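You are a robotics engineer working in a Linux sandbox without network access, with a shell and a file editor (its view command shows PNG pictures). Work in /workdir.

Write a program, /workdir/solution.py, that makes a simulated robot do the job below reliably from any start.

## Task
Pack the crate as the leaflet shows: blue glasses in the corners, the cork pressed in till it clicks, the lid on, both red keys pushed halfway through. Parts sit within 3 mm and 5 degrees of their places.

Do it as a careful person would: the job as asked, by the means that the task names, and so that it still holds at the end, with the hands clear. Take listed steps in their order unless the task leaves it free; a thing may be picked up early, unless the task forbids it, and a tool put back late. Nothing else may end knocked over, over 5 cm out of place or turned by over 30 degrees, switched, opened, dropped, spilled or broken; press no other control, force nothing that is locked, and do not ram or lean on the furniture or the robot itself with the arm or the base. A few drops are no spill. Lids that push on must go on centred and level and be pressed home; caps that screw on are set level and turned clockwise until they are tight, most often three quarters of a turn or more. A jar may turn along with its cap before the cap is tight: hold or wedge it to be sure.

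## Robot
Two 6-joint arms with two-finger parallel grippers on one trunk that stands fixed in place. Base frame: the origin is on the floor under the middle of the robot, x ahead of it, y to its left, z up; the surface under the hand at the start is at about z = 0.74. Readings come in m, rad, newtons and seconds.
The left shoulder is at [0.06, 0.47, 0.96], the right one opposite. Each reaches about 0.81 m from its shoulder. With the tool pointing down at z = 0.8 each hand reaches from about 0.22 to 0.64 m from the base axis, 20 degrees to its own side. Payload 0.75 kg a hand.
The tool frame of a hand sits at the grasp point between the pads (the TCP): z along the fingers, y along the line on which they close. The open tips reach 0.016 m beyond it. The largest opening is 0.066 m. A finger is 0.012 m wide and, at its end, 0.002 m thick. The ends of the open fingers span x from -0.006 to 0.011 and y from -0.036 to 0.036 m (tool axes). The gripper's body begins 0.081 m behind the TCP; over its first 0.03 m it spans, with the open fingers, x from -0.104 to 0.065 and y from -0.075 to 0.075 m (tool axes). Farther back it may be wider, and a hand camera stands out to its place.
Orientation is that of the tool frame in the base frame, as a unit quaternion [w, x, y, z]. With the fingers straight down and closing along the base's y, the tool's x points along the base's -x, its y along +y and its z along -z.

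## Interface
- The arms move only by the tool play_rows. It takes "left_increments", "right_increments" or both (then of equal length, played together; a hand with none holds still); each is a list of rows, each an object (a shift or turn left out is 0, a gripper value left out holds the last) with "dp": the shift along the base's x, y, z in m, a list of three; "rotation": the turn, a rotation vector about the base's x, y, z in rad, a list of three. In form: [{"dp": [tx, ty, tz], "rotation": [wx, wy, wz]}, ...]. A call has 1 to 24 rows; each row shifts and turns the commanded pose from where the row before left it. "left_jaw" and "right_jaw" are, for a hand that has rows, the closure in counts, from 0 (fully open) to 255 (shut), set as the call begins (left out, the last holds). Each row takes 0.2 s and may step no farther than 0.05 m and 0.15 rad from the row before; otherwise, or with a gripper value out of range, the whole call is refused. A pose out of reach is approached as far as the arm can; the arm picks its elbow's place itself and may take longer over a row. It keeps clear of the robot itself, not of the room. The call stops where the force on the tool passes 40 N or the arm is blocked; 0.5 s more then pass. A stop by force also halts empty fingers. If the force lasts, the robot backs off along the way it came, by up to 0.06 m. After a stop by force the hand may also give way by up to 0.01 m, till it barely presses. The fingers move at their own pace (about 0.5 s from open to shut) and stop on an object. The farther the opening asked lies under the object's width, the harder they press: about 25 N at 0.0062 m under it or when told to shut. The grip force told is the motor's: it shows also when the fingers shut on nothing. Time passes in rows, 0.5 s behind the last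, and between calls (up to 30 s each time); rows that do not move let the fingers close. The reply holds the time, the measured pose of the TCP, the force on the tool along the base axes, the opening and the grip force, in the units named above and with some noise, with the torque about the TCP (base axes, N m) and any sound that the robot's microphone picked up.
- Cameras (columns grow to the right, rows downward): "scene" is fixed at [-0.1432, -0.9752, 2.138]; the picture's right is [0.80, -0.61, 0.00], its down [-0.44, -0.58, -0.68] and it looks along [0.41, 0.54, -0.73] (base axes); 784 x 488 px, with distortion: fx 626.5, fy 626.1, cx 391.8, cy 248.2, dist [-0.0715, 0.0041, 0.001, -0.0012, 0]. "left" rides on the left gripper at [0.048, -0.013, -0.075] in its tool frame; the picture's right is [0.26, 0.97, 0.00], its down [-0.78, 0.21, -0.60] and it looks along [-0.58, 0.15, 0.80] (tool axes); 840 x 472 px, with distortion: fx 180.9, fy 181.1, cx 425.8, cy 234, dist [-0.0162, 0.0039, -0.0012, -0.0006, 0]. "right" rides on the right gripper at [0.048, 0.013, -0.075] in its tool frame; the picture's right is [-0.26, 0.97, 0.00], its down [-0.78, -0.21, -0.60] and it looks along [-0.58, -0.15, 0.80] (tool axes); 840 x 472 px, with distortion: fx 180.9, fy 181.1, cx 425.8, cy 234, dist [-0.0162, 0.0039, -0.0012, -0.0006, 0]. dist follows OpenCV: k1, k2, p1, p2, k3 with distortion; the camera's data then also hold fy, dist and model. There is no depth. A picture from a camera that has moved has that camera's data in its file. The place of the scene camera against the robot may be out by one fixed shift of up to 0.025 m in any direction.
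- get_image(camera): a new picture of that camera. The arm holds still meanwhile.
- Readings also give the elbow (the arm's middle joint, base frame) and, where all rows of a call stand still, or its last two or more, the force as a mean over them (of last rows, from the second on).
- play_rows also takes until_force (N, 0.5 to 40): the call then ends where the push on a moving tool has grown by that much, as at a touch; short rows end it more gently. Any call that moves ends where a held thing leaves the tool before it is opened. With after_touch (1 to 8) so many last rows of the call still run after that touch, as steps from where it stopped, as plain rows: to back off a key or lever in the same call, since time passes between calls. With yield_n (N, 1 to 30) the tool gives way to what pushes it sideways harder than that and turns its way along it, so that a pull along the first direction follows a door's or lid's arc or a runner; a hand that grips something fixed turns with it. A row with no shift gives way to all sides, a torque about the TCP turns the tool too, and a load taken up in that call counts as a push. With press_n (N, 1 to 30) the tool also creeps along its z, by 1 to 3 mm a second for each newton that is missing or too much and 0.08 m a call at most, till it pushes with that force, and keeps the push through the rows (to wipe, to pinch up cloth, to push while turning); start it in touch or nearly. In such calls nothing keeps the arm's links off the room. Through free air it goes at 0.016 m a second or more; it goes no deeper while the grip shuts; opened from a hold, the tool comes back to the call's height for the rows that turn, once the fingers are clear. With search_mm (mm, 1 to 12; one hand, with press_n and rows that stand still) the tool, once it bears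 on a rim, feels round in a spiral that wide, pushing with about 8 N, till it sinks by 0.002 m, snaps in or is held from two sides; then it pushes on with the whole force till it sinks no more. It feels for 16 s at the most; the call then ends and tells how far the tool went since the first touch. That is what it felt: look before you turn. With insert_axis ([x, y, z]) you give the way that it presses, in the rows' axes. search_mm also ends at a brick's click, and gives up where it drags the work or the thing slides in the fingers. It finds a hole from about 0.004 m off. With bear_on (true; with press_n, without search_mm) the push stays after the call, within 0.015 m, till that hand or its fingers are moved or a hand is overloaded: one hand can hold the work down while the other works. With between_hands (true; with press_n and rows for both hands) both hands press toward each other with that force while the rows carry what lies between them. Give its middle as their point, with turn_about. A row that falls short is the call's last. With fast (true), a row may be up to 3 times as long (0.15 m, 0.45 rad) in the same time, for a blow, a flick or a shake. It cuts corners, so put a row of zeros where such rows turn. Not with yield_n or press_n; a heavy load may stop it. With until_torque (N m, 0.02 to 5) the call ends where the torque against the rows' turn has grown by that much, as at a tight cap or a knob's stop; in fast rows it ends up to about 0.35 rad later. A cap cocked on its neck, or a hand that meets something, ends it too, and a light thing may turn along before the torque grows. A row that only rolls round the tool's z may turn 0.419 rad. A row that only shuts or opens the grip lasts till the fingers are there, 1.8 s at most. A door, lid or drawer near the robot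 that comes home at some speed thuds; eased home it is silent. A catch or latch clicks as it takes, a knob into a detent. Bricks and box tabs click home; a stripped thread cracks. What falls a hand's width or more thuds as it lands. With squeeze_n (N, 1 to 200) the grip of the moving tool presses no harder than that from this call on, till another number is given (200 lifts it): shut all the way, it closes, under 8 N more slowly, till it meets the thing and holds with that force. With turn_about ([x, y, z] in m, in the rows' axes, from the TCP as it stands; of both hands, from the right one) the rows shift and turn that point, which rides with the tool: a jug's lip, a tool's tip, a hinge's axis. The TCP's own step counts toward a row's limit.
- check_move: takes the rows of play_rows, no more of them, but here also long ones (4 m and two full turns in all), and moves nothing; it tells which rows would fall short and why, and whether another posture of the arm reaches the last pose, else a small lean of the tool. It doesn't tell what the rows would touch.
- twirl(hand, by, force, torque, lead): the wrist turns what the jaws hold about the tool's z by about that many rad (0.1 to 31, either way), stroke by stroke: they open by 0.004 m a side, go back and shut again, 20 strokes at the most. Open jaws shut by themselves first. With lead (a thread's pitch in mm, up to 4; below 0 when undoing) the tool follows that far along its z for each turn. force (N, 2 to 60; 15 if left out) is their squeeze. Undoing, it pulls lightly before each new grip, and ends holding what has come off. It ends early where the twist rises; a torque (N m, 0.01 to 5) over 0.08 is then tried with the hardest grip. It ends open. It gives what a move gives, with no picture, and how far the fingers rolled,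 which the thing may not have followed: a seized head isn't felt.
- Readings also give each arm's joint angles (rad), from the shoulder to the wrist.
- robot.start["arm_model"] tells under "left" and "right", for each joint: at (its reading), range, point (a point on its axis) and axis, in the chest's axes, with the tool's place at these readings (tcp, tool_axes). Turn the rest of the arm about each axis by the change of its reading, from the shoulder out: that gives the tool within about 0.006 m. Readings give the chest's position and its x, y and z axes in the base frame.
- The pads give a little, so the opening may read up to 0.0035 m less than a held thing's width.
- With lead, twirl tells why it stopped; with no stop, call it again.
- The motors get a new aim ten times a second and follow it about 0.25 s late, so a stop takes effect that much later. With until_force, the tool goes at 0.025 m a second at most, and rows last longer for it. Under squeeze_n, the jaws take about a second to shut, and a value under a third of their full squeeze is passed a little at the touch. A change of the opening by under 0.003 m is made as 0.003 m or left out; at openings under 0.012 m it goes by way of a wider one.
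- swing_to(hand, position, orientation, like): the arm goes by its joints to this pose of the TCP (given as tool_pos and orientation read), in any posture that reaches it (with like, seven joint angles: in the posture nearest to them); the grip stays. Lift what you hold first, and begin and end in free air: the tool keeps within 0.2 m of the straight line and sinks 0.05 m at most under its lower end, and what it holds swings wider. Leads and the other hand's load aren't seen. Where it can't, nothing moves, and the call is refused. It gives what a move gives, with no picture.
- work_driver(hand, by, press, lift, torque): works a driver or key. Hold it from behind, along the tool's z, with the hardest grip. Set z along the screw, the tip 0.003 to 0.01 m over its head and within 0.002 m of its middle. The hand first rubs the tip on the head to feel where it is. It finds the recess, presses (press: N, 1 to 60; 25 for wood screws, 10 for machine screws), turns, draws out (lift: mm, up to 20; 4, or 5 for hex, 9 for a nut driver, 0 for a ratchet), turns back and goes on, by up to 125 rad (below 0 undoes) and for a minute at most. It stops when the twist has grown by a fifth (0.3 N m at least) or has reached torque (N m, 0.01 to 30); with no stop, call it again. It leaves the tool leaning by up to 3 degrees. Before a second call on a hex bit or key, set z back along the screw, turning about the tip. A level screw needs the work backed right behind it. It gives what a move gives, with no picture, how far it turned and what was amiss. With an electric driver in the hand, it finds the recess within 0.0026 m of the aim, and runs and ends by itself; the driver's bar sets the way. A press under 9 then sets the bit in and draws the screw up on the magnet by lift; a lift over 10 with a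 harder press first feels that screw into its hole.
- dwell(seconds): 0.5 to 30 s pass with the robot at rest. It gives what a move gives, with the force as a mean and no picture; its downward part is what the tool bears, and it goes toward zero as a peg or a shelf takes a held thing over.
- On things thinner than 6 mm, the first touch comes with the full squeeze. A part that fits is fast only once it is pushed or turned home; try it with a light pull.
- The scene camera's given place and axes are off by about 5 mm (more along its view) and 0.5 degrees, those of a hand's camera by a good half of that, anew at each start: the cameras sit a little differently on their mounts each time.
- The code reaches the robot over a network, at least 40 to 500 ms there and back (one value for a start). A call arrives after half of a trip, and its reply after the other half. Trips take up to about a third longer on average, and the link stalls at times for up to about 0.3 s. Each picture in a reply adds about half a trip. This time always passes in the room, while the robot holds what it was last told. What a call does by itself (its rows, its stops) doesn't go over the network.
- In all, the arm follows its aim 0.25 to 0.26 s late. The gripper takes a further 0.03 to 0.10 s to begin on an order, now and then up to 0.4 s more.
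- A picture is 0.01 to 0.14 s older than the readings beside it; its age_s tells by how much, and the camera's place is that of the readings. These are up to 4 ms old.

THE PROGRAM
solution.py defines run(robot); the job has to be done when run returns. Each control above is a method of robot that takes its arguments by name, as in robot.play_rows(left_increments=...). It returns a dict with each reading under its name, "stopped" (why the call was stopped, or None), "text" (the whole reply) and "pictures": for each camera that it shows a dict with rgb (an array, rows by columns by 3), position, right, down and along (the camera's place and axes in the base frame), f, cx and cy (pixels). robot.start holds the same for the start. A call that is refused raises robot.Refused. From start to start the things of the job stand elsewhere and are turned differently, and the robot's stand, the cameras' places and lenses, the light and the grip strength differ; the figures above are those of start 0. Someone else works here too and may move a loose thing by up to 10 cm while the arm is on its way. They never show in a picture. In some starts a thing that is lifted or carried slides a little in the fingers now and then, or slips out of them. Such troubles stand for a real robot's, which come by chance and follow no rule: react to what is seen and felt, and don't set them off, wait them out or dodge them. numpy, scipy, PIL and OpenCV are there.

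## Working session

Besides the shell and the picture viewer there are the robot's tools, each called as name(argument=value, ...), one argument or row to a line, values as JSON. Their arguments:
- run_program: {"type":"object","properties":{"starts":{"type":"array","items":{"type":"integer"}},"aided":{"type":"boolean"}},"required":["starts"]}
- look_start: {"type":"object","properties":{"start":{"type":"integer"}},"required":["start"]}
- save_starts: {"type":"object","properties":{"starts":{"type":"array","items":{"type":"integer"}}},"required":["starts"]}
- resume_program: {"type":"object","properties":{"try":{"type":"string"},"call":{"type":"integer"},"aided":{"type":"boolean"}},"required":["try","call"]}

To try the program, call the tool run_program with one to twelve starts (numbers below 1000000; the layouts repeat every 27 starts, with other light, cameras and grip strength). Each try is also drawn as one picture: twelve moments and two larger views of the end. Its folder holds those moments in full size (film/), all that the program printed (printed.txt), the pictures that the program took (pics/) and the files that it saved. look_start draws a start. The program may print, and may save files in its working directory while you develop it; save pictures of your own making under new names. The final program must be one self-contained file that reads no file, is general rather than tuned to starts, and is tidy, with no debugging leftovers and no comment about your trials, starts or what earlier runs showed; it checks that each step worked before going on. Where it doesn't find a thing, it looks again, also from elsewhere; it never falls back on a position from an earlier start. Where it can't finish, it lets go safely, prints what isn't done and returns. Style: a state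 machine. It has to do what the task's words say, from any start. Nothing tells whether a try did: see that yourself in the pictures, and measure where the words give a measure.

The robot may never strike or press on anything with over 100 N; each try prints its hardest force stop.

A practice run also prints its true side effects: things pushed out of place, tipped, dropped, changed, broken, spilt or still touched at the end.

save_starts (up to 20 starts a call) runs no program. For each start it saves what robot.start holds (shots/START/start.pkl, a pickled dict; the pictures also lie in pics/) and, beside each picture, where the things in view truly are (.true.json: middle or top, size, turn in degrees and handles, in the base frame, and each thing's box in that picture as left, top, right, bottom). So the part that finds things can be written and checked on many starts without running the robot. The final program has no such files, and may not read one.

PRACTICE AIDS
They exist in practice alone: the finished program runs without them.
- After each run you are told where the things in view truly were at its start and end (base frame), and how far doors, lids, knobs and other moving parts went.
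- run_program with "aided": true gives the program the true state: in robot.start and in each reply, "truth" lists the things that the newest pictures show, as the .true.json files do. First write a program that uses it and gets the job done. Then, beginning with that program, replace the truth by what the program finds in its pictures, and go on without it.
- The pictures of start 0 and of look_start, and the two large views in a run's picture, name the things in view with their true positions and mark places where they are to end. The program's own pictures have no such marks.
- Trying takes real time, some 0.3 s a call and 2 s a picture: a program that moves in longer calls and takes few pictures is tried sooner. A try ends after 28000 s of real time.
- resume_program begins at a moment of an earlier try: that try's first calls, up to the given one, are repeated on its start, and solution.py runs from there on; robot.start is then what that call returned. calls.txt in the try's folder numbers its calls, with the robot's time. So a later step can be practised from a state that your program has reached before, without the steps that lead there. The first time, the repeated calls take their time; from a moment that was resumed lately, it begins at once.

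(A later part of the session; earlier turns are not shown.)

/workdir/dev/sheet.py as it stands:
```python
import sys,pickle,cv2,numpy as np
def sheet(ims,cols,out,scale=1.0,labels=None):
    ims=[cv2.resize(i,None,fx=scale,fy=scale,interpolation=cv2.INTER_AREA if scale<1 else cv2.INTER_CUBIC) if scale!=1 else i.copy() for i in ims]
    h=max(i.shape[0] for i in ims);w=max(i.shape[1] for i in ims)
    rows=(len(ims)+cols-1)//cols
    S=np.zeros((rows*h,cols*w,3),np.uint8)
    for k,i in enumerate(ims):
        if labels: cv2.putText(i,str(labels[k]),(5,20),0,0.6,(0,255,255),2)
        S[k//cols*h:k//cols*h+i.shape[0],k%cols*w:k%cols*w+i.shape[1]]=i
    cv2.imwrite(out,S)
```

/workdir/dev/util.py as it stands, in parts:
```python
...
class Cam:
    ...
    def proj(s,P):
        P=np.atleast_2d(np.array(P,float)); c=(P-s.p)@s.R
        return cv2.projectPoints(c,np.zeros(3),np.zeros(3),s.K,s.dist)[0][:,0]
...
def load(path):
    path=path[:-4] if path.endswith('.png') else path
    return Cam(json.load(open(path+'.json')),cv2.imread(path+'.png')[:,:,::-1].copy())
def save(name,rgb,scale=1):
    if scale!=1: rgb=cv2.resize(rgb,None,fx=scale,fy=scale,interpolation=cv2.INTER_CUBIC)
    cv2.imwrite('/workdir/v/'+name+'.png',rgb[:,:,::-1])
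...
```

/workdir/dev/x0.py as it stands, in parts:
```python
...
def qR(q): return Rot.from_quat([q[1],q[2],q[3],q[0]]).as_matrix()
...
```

View /workdir/v/a.png

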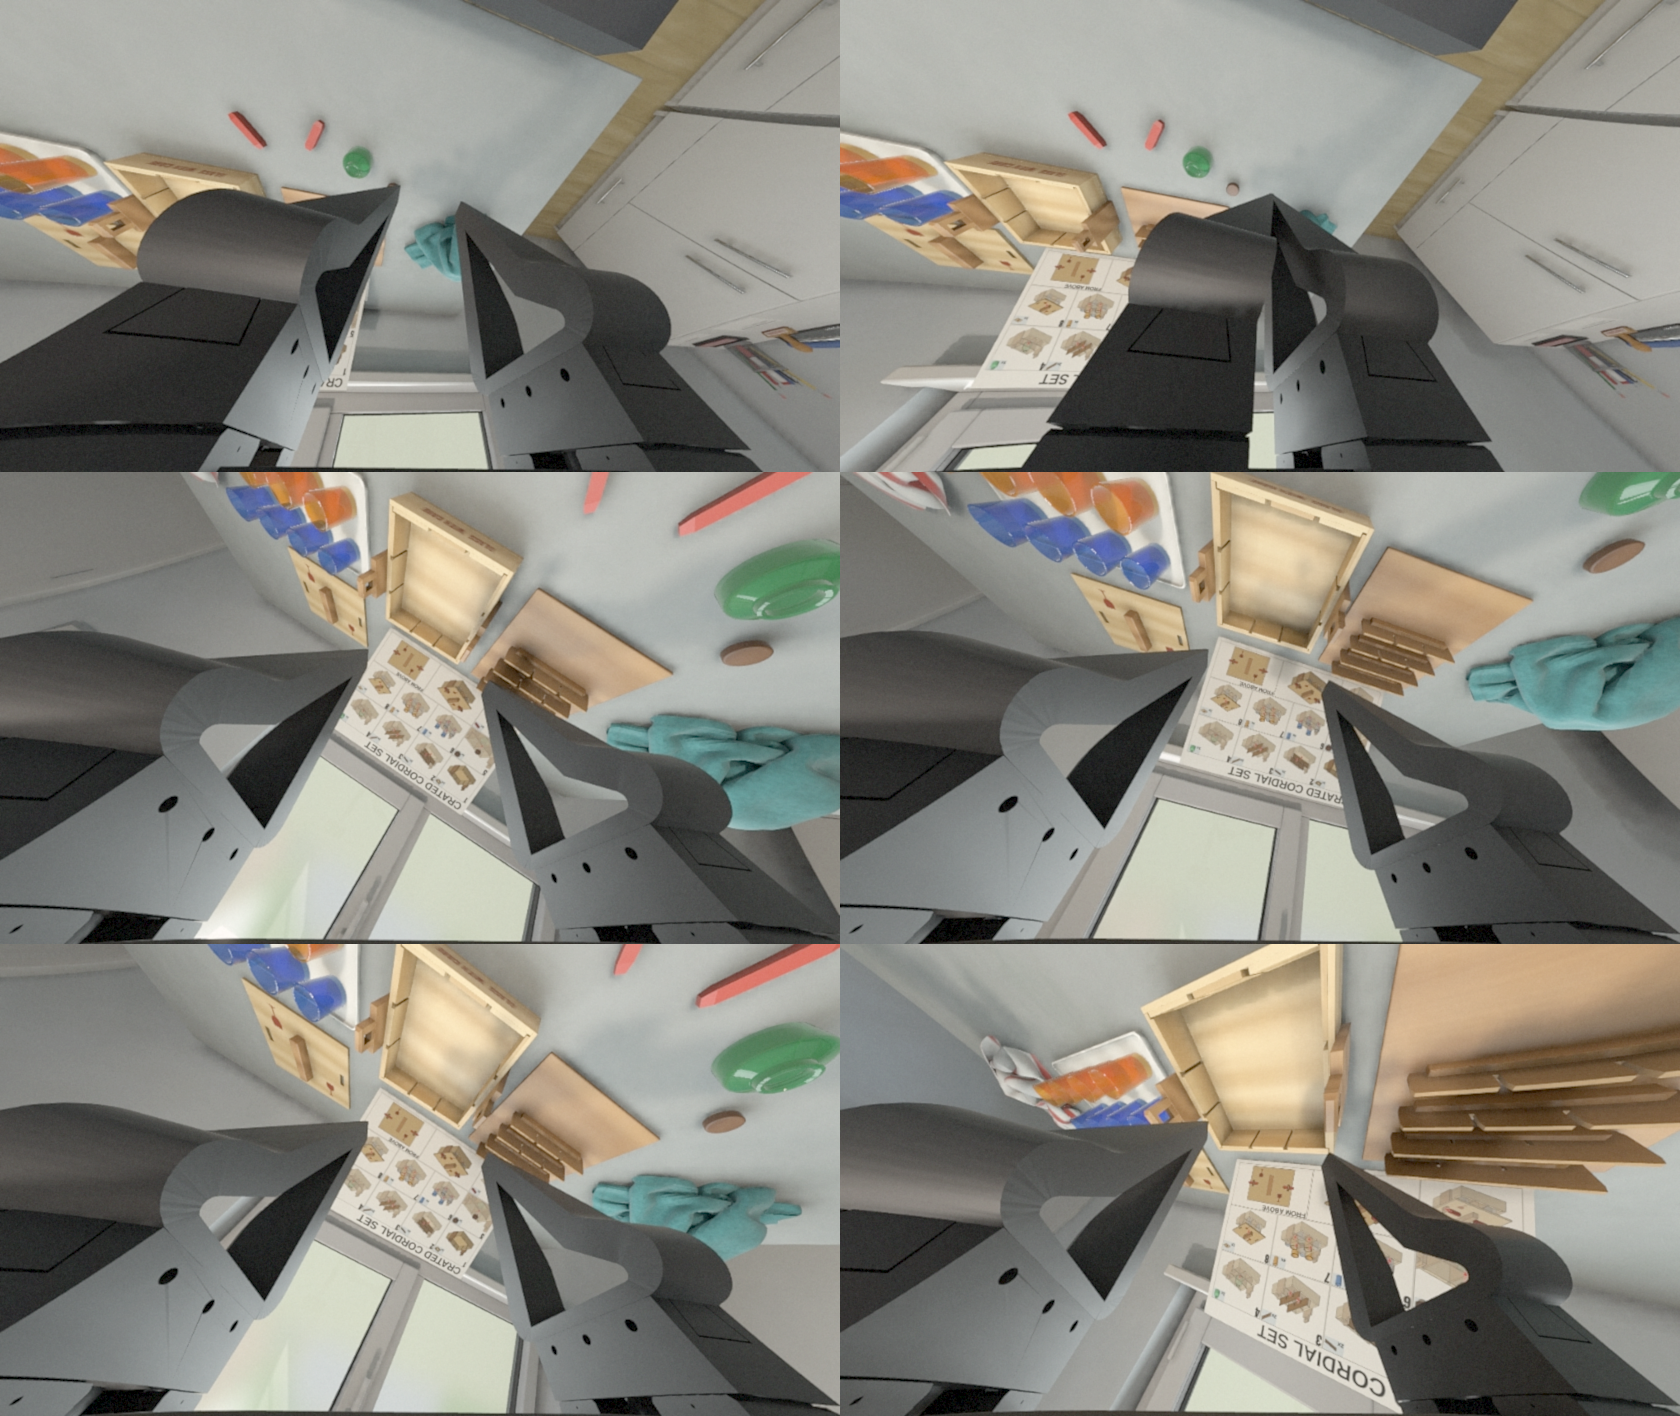

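```bash
cd /workdir; cat >> dev/util.py <<'E'
def zoom(rgb,x0,y0,x1,y1,s,gamma=1.0,grid=20):
    i=(255*(rgb[y0:y1,x0:x1]/255.)**gamma).astype(np.uint8)
    i=cv2.resize(i,None,fx=s,fy=s,interpolation=cv2.INTER_CUBIC)
    if grid:
        for x in range(-(-x0//grid)*grid,x1,grid):
            X=int((x-x0+.5)*s); cv2.putText(i,str(x),(X-12,12),0,.38,(255,255,0),1)
            for y in range(-(-y0//grid)*grid,y1,grid): cv2.circle(i,(X,int((y-y0+.5)*s)),1,(0,255,255),-1)
        for y in range(-(-y0//grid)*grid,y1,grid): cv2.putText(i,str(y),(0,int((y-y0+.5)*s)+4),0,.38,(255,255,0),1)
    return i
E
python3 - <<'E'
import sys; sys.path.insert(0,'dev')
from util import *
T,L=pickle.load(open('runs/006_start6/log.pkl','rb'))
m=np.mean([l[3]['rgb'].astype(float) for l in L[3:16]],0)
a=zoom(m,130,140,790,472,2.8,.6)
b=zoom(L[1][3]['rgb'],130,140,790,472,2.8,.55)
save('a',np.vstack([a,b]))
E
```

```text
(no output)
```

View /workdir/v/a.png

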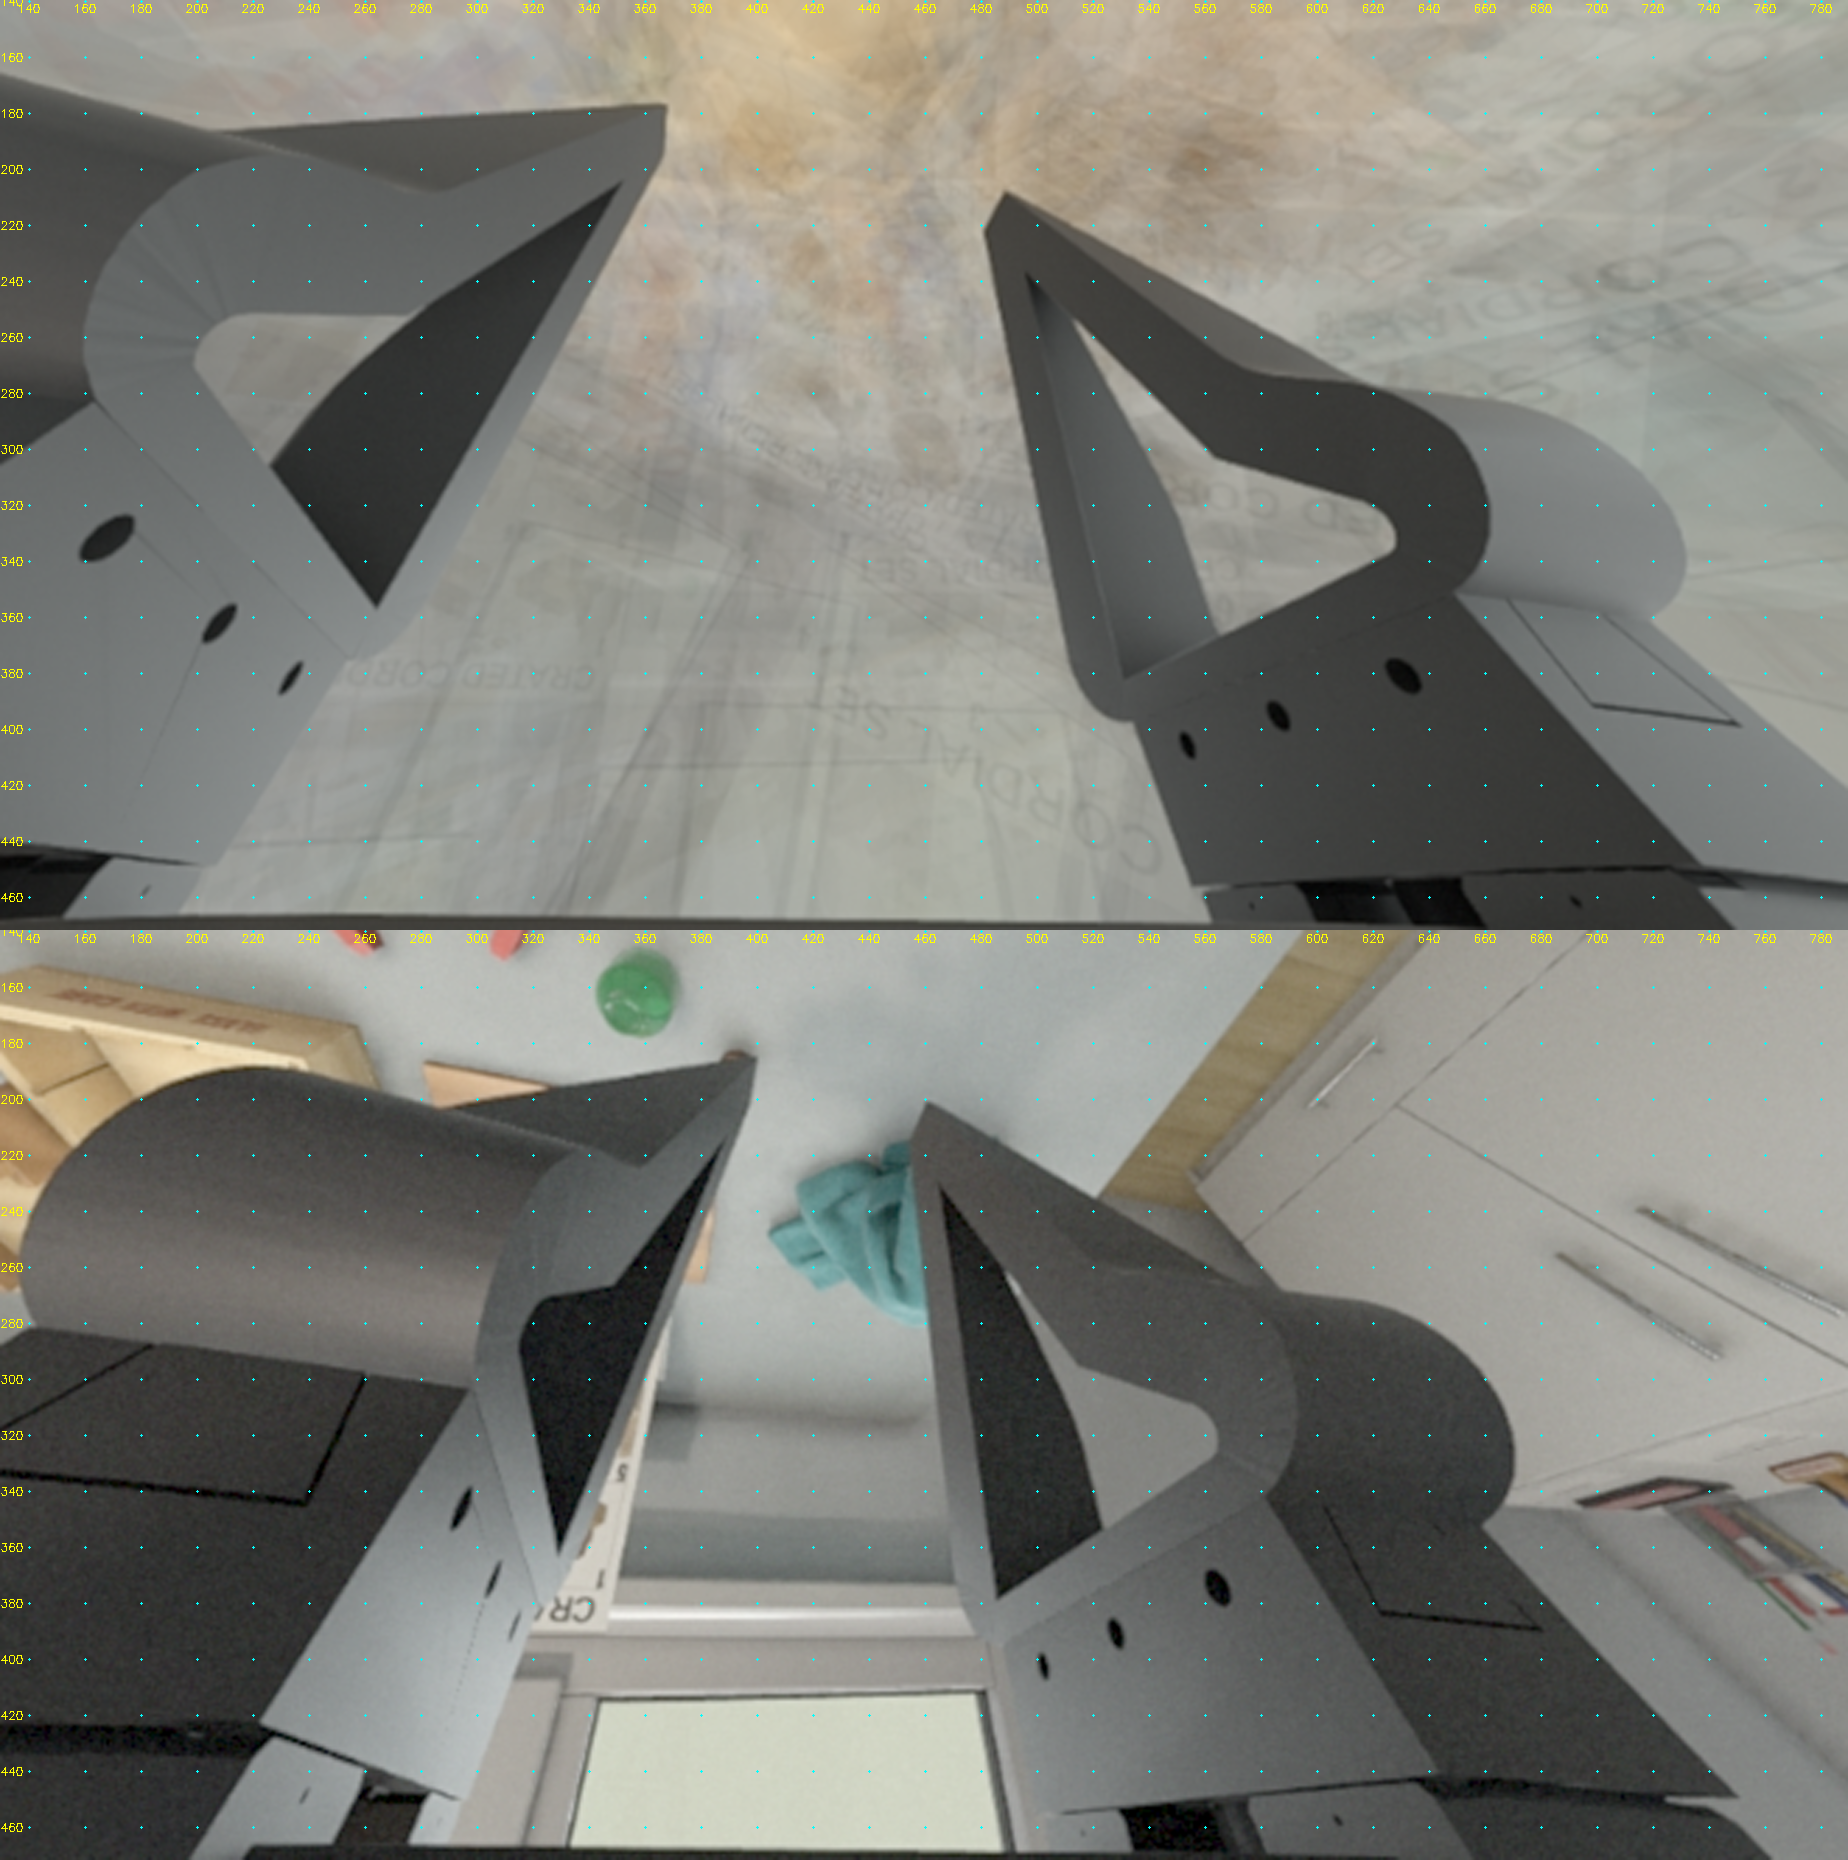

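```bash
cd /workdir; python3 - <<'E'
import sys; sys.path.insert(0,'dev')
from util import *
from x0 import qR
from scipy.optimize import least_squares
T,L=pickle.load(open('runs/006_start6/log.pkl','rb'))
for h in ('left','right'):
    Ms=[];ts=[]
    for s in range(40):
        d=pickle.load(open(f'shots/{s}/start.pkl','rb')); c=Cam(d['pictures'][h]); R=qR(d[h+'_orientation']); p=np.array(d[h+'_tool_pos'])
        Ms.append(R.T@c.R); ts.append(R.T@(c.p-p))
    M=Rot.from_matrix(Ms).mean().as_matrix(); t=np.mean(ts,0); print(h,M.T.round(5).tolist(),t.round(5),np.std(ts,0)*1000)
    if h=='left': M0,t0=M,t
d=dict(L[0][3]); d.update(position=t0,right=M0[:,0],down=M0[:,1],along=M0[:,2]); c=Cam(d)
F={'tipn':[(667,104),(1005,191),(757,1056),(927,1102)],'tipf':[(664,152),(984,231),(752,1100),(911,1141)],'apex':[(622,181),(1025,270),(727,1138),(940,1183)],
'holef':[(377,608),(1125,680),(560,1557),(998,1602)],'crease':[(440,191),(1245,372),(640,1167),None],'root':[(92,402),(1455,593),(470,1389),(1266,1498)],
'h1':[(107,538),(1403,676),(461,1508),(1217,1588)],'h2':[(219,623),(1278,716),(493,1578),(1116,1633)],'h3':[(291,678),(1187,745),(514,1627),(1043,1666)],
'basef':[(215,865),(1192,885),(460,1800),(1060,1813)],'basen':[None,(1703,865),(260,1722),(1438,1775)],'rootout':[None,(1648,619),(35,1328),(1481,1526)],
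'farend':[(415,615),(1072,660),None,(952,1570)],'holecrease':[None,(1213,457),(614,1286),(1080,1364)]}
for n,l in F.items():
    def res(x):
        r=[]
        for k,q in enumerate(l):
            if q is None: continue
            uv=np.array([q[0]/2.8+129.5,(q[1]-(930 if k>1 else 0))/2.8+139.5]); w=[.033,.033,.01645,.01645][k]; sg=[-1,1,-1,1][k]
            r+=list(c.proj([x[0],sg*(w+x[1])+x[3]*0,x[2]])[0]-uv)
        return r
    o=least_squares(res,[0,0,0,0]); print(n,o.x[:3]*1000,np.round(o.fun,1))
E
```

```text
left [[0.2562, 0.96662, -0.00062], [-0.7759, 0.20527, -0.59652], [-0.57648, 0.15331, 0.8026]] [ 0.0481 -0.0128 -0.0738] [0.3704 0.2988 0.434 ]
right [[-0.25594, 0.96669, 0.00026], [-0.77592, -0.20527, -0.59649], [-0.57657, -0.15287, 0.80262]] [ 0.0481  0.0129 -0.0757] [1.1515 0.8096 0.3342]
tipn [10.7942  0.0937 15.3337] [-0.6  0.3  0.  -0.4  0.1  0.6 -0.  -0.7]
tipf [ 2.1435 -0.4036 14.1807] [-0.3  0.1  0.5 -1.  -0.3  1.  -0.5 -0.3]
apex [ 4.3475  1.7537 -2.7833] [-0.1  0.2  0.1  0.8  0.1 -0.9 -0.5 -0.1]
holef [-14.8127   7.0328 -55.6936] [-0.5  1.   0.  -0.7  0.1  0.7 -0.2 -1.5]
crease [ 21.3446   5.3156 -38.4955] [-2.8  1.2 -1.1 -3.1  1.6  0.8]
root [ 20.8045   8.149  -59.1203] [-0.7  1.2 -0.2 -1.3  0.3  0.2 -0.1 -1. ]
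h1 [ 13.7236   8.0872 -62.1198] [-0.6  1.4 -0.4 -1.7  0.3  0.7  0.3 -1.3]
h2 [  1.7361   7.9943 -62.0594] [-0.4  1.1 -0.2 -1.6  0.2  0.9  0.1 -1. ]
h3 [-10.2787   7.8552 -62.0596] [-0.5  1.1 -0.2 -1.2  0.2  0.4 -0.  -0.9]
basef [-16.632    8.1586 -70.9525] [-2.9  0.8  1.9 -1.4  0.5 -0.1 -6.  -1.3]
basen [ 20.7436   8.0889 -71.2475] [-0.6 -2.3  0.1  2.8  1.3 -1.6]
rootout [ 21.1558  26.3043 -59.4064] [ 0.2 -0.6 -0.1  0.7 -0.1 -0.7]
farend [-25.8957   8.0527 -51.2982] [ 1.7 -4.5 -1.1  1.1  2.2  4.9]
holecrease [ 12.0241   6.1561 -43.3732] [ 0.6  0.1 -0.2 -0.4 -0.9  0.2]
```

```bash
cd /workdir; python3 - <<'E'
import sys; sys.path.insert(0,'dev')
from util import *
from x0 import qR
from sheet import sheet
ims=[]
for s in (6,1,13):
    T,L=pickle.load(open(f'runs/006_start{s}/log.pkl','rb'))
    for h in ('left','right'):
        ts=np.array([qR(l[2][h+'_orientation']).T@(l[3]['position']-np.array(l[2][h+'_tool_pos'])) for l in L if l[0]==h])*1000
        print(s,h,ts.mean(0),ts.std(0),[l[3]['dist'] for l in L if l[0]==h][0])
for h in ('left','right'):
  for s in range(0,9):
    d=pickle.load(open(f'shots/{s}/start.pkl','rb')); c=Cam(d['pictures'][h]); R=qR(d[h+'_orientation']); p=np.array(d[h+'_tool_pos'])
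    print(s,(R.T@(c.p-p)*1000).round(1),end=' ')
    ims.append(zoom(c.rgb,320,150,530,260,1.5,.6))
sheet([i[:,:,::-1] for i in ims],6,'v/a.png')
E
```

```text
6 left [ 48.285  -13.0017 -74.0124] [0.3439 0.3563 0.4731] [-0.0162  0.0039 -0.0012 -0.0006  0.    ]
6 right [ 47.2962  13.3079 -75.0354] [0.5713 0.9378 0.3742] [-0.0162  0.0039 -0.0012 -0.0006  0.    ]
1 left [ 48.4601 -13.0232 -73.7992] [0.4124 0.4438 0.3672] [-0.0162  0.0039 -0.0012 -0.0006  0.    ]
1 right [ 45.3995  12.3136 -73.5715] [0.3797 0.956  0.5669] [-0.0162  0.0039 -0.0012 -0.0006  0.    ]
13 left [ 48.2279 -12.6953 -73.9218] [0.5477 0.2659 0.3876] [-0.0162  0.0039 -0.0012 -0.0006  0.    ]
13 right [ 48.7426  13.0211 -75.9047] [0.6129 0.4754 0.269 ] [-0.0162  0.0039 -0.0012 -0.0006  0.    ]
0 [ 47.9 -12.8 -74. ] 1 [ 48.5 -12.9 -73.9] 2 [ 47.9 -13.3 -73.9] 3 [ 48.7 -12.8 -74.1] 4 [ 47.8 -13.  -74.1] 5 [ 48.4 -12.8 -73.7] 6 [ 48.4 -13.1 -74. ] 7 [ 48.3 -13.1 -74.1] 8 [ 48.3 -12.9 -74.1] 0 [ 49.1  11.8 -75.9] 1 [ 45.4  13.  -74.1] 2 [ 49.6  13.5 -76. ] 3 [ 47.1  13.5 -76.1] 4 [ 49.5  13.3 -75.5] 5 [ 48.   12.  -75.6] 6 [ 47.9  13.9 -75.5] 7 [ 47.1  13.1 -75.3] 8 [ 47.9  12.1 -75.4] 
```

View /workdir/v/a.png

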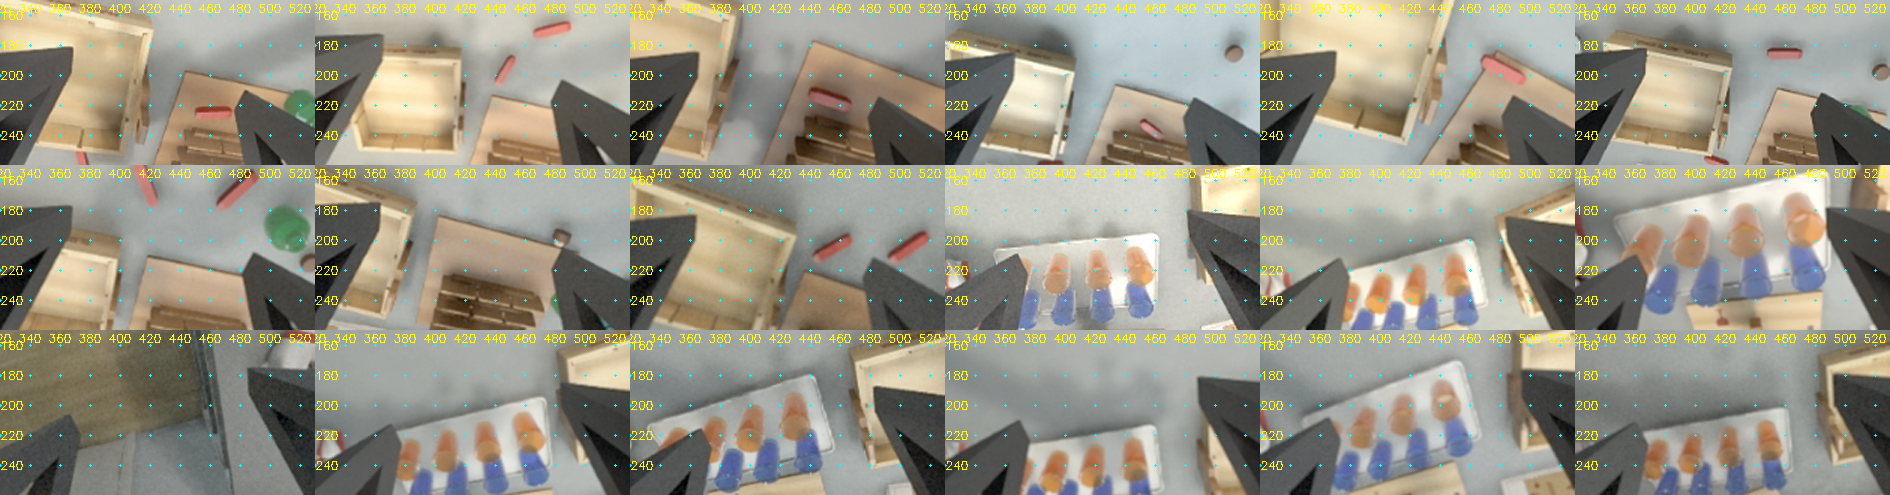

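```bash
cd /workdir; python3 - <<'E'
import sys; sys.path.insert(0,'dev')
from util import *
g=lambda n:load(f'runs/005_start6/pics/{n}').rgb[::-1,::-1]
a=zoom(g('035_left'),240,280,660,472,4.4,.8,0)
b=zoom(g('039_left'),200,230,660,472,4,.8,0)
w=min(a.shape[1],b.shape[1])
save('a',np.vstack([a[:,:w],b[:,:w]]))
E
```

```text
(no output)
```

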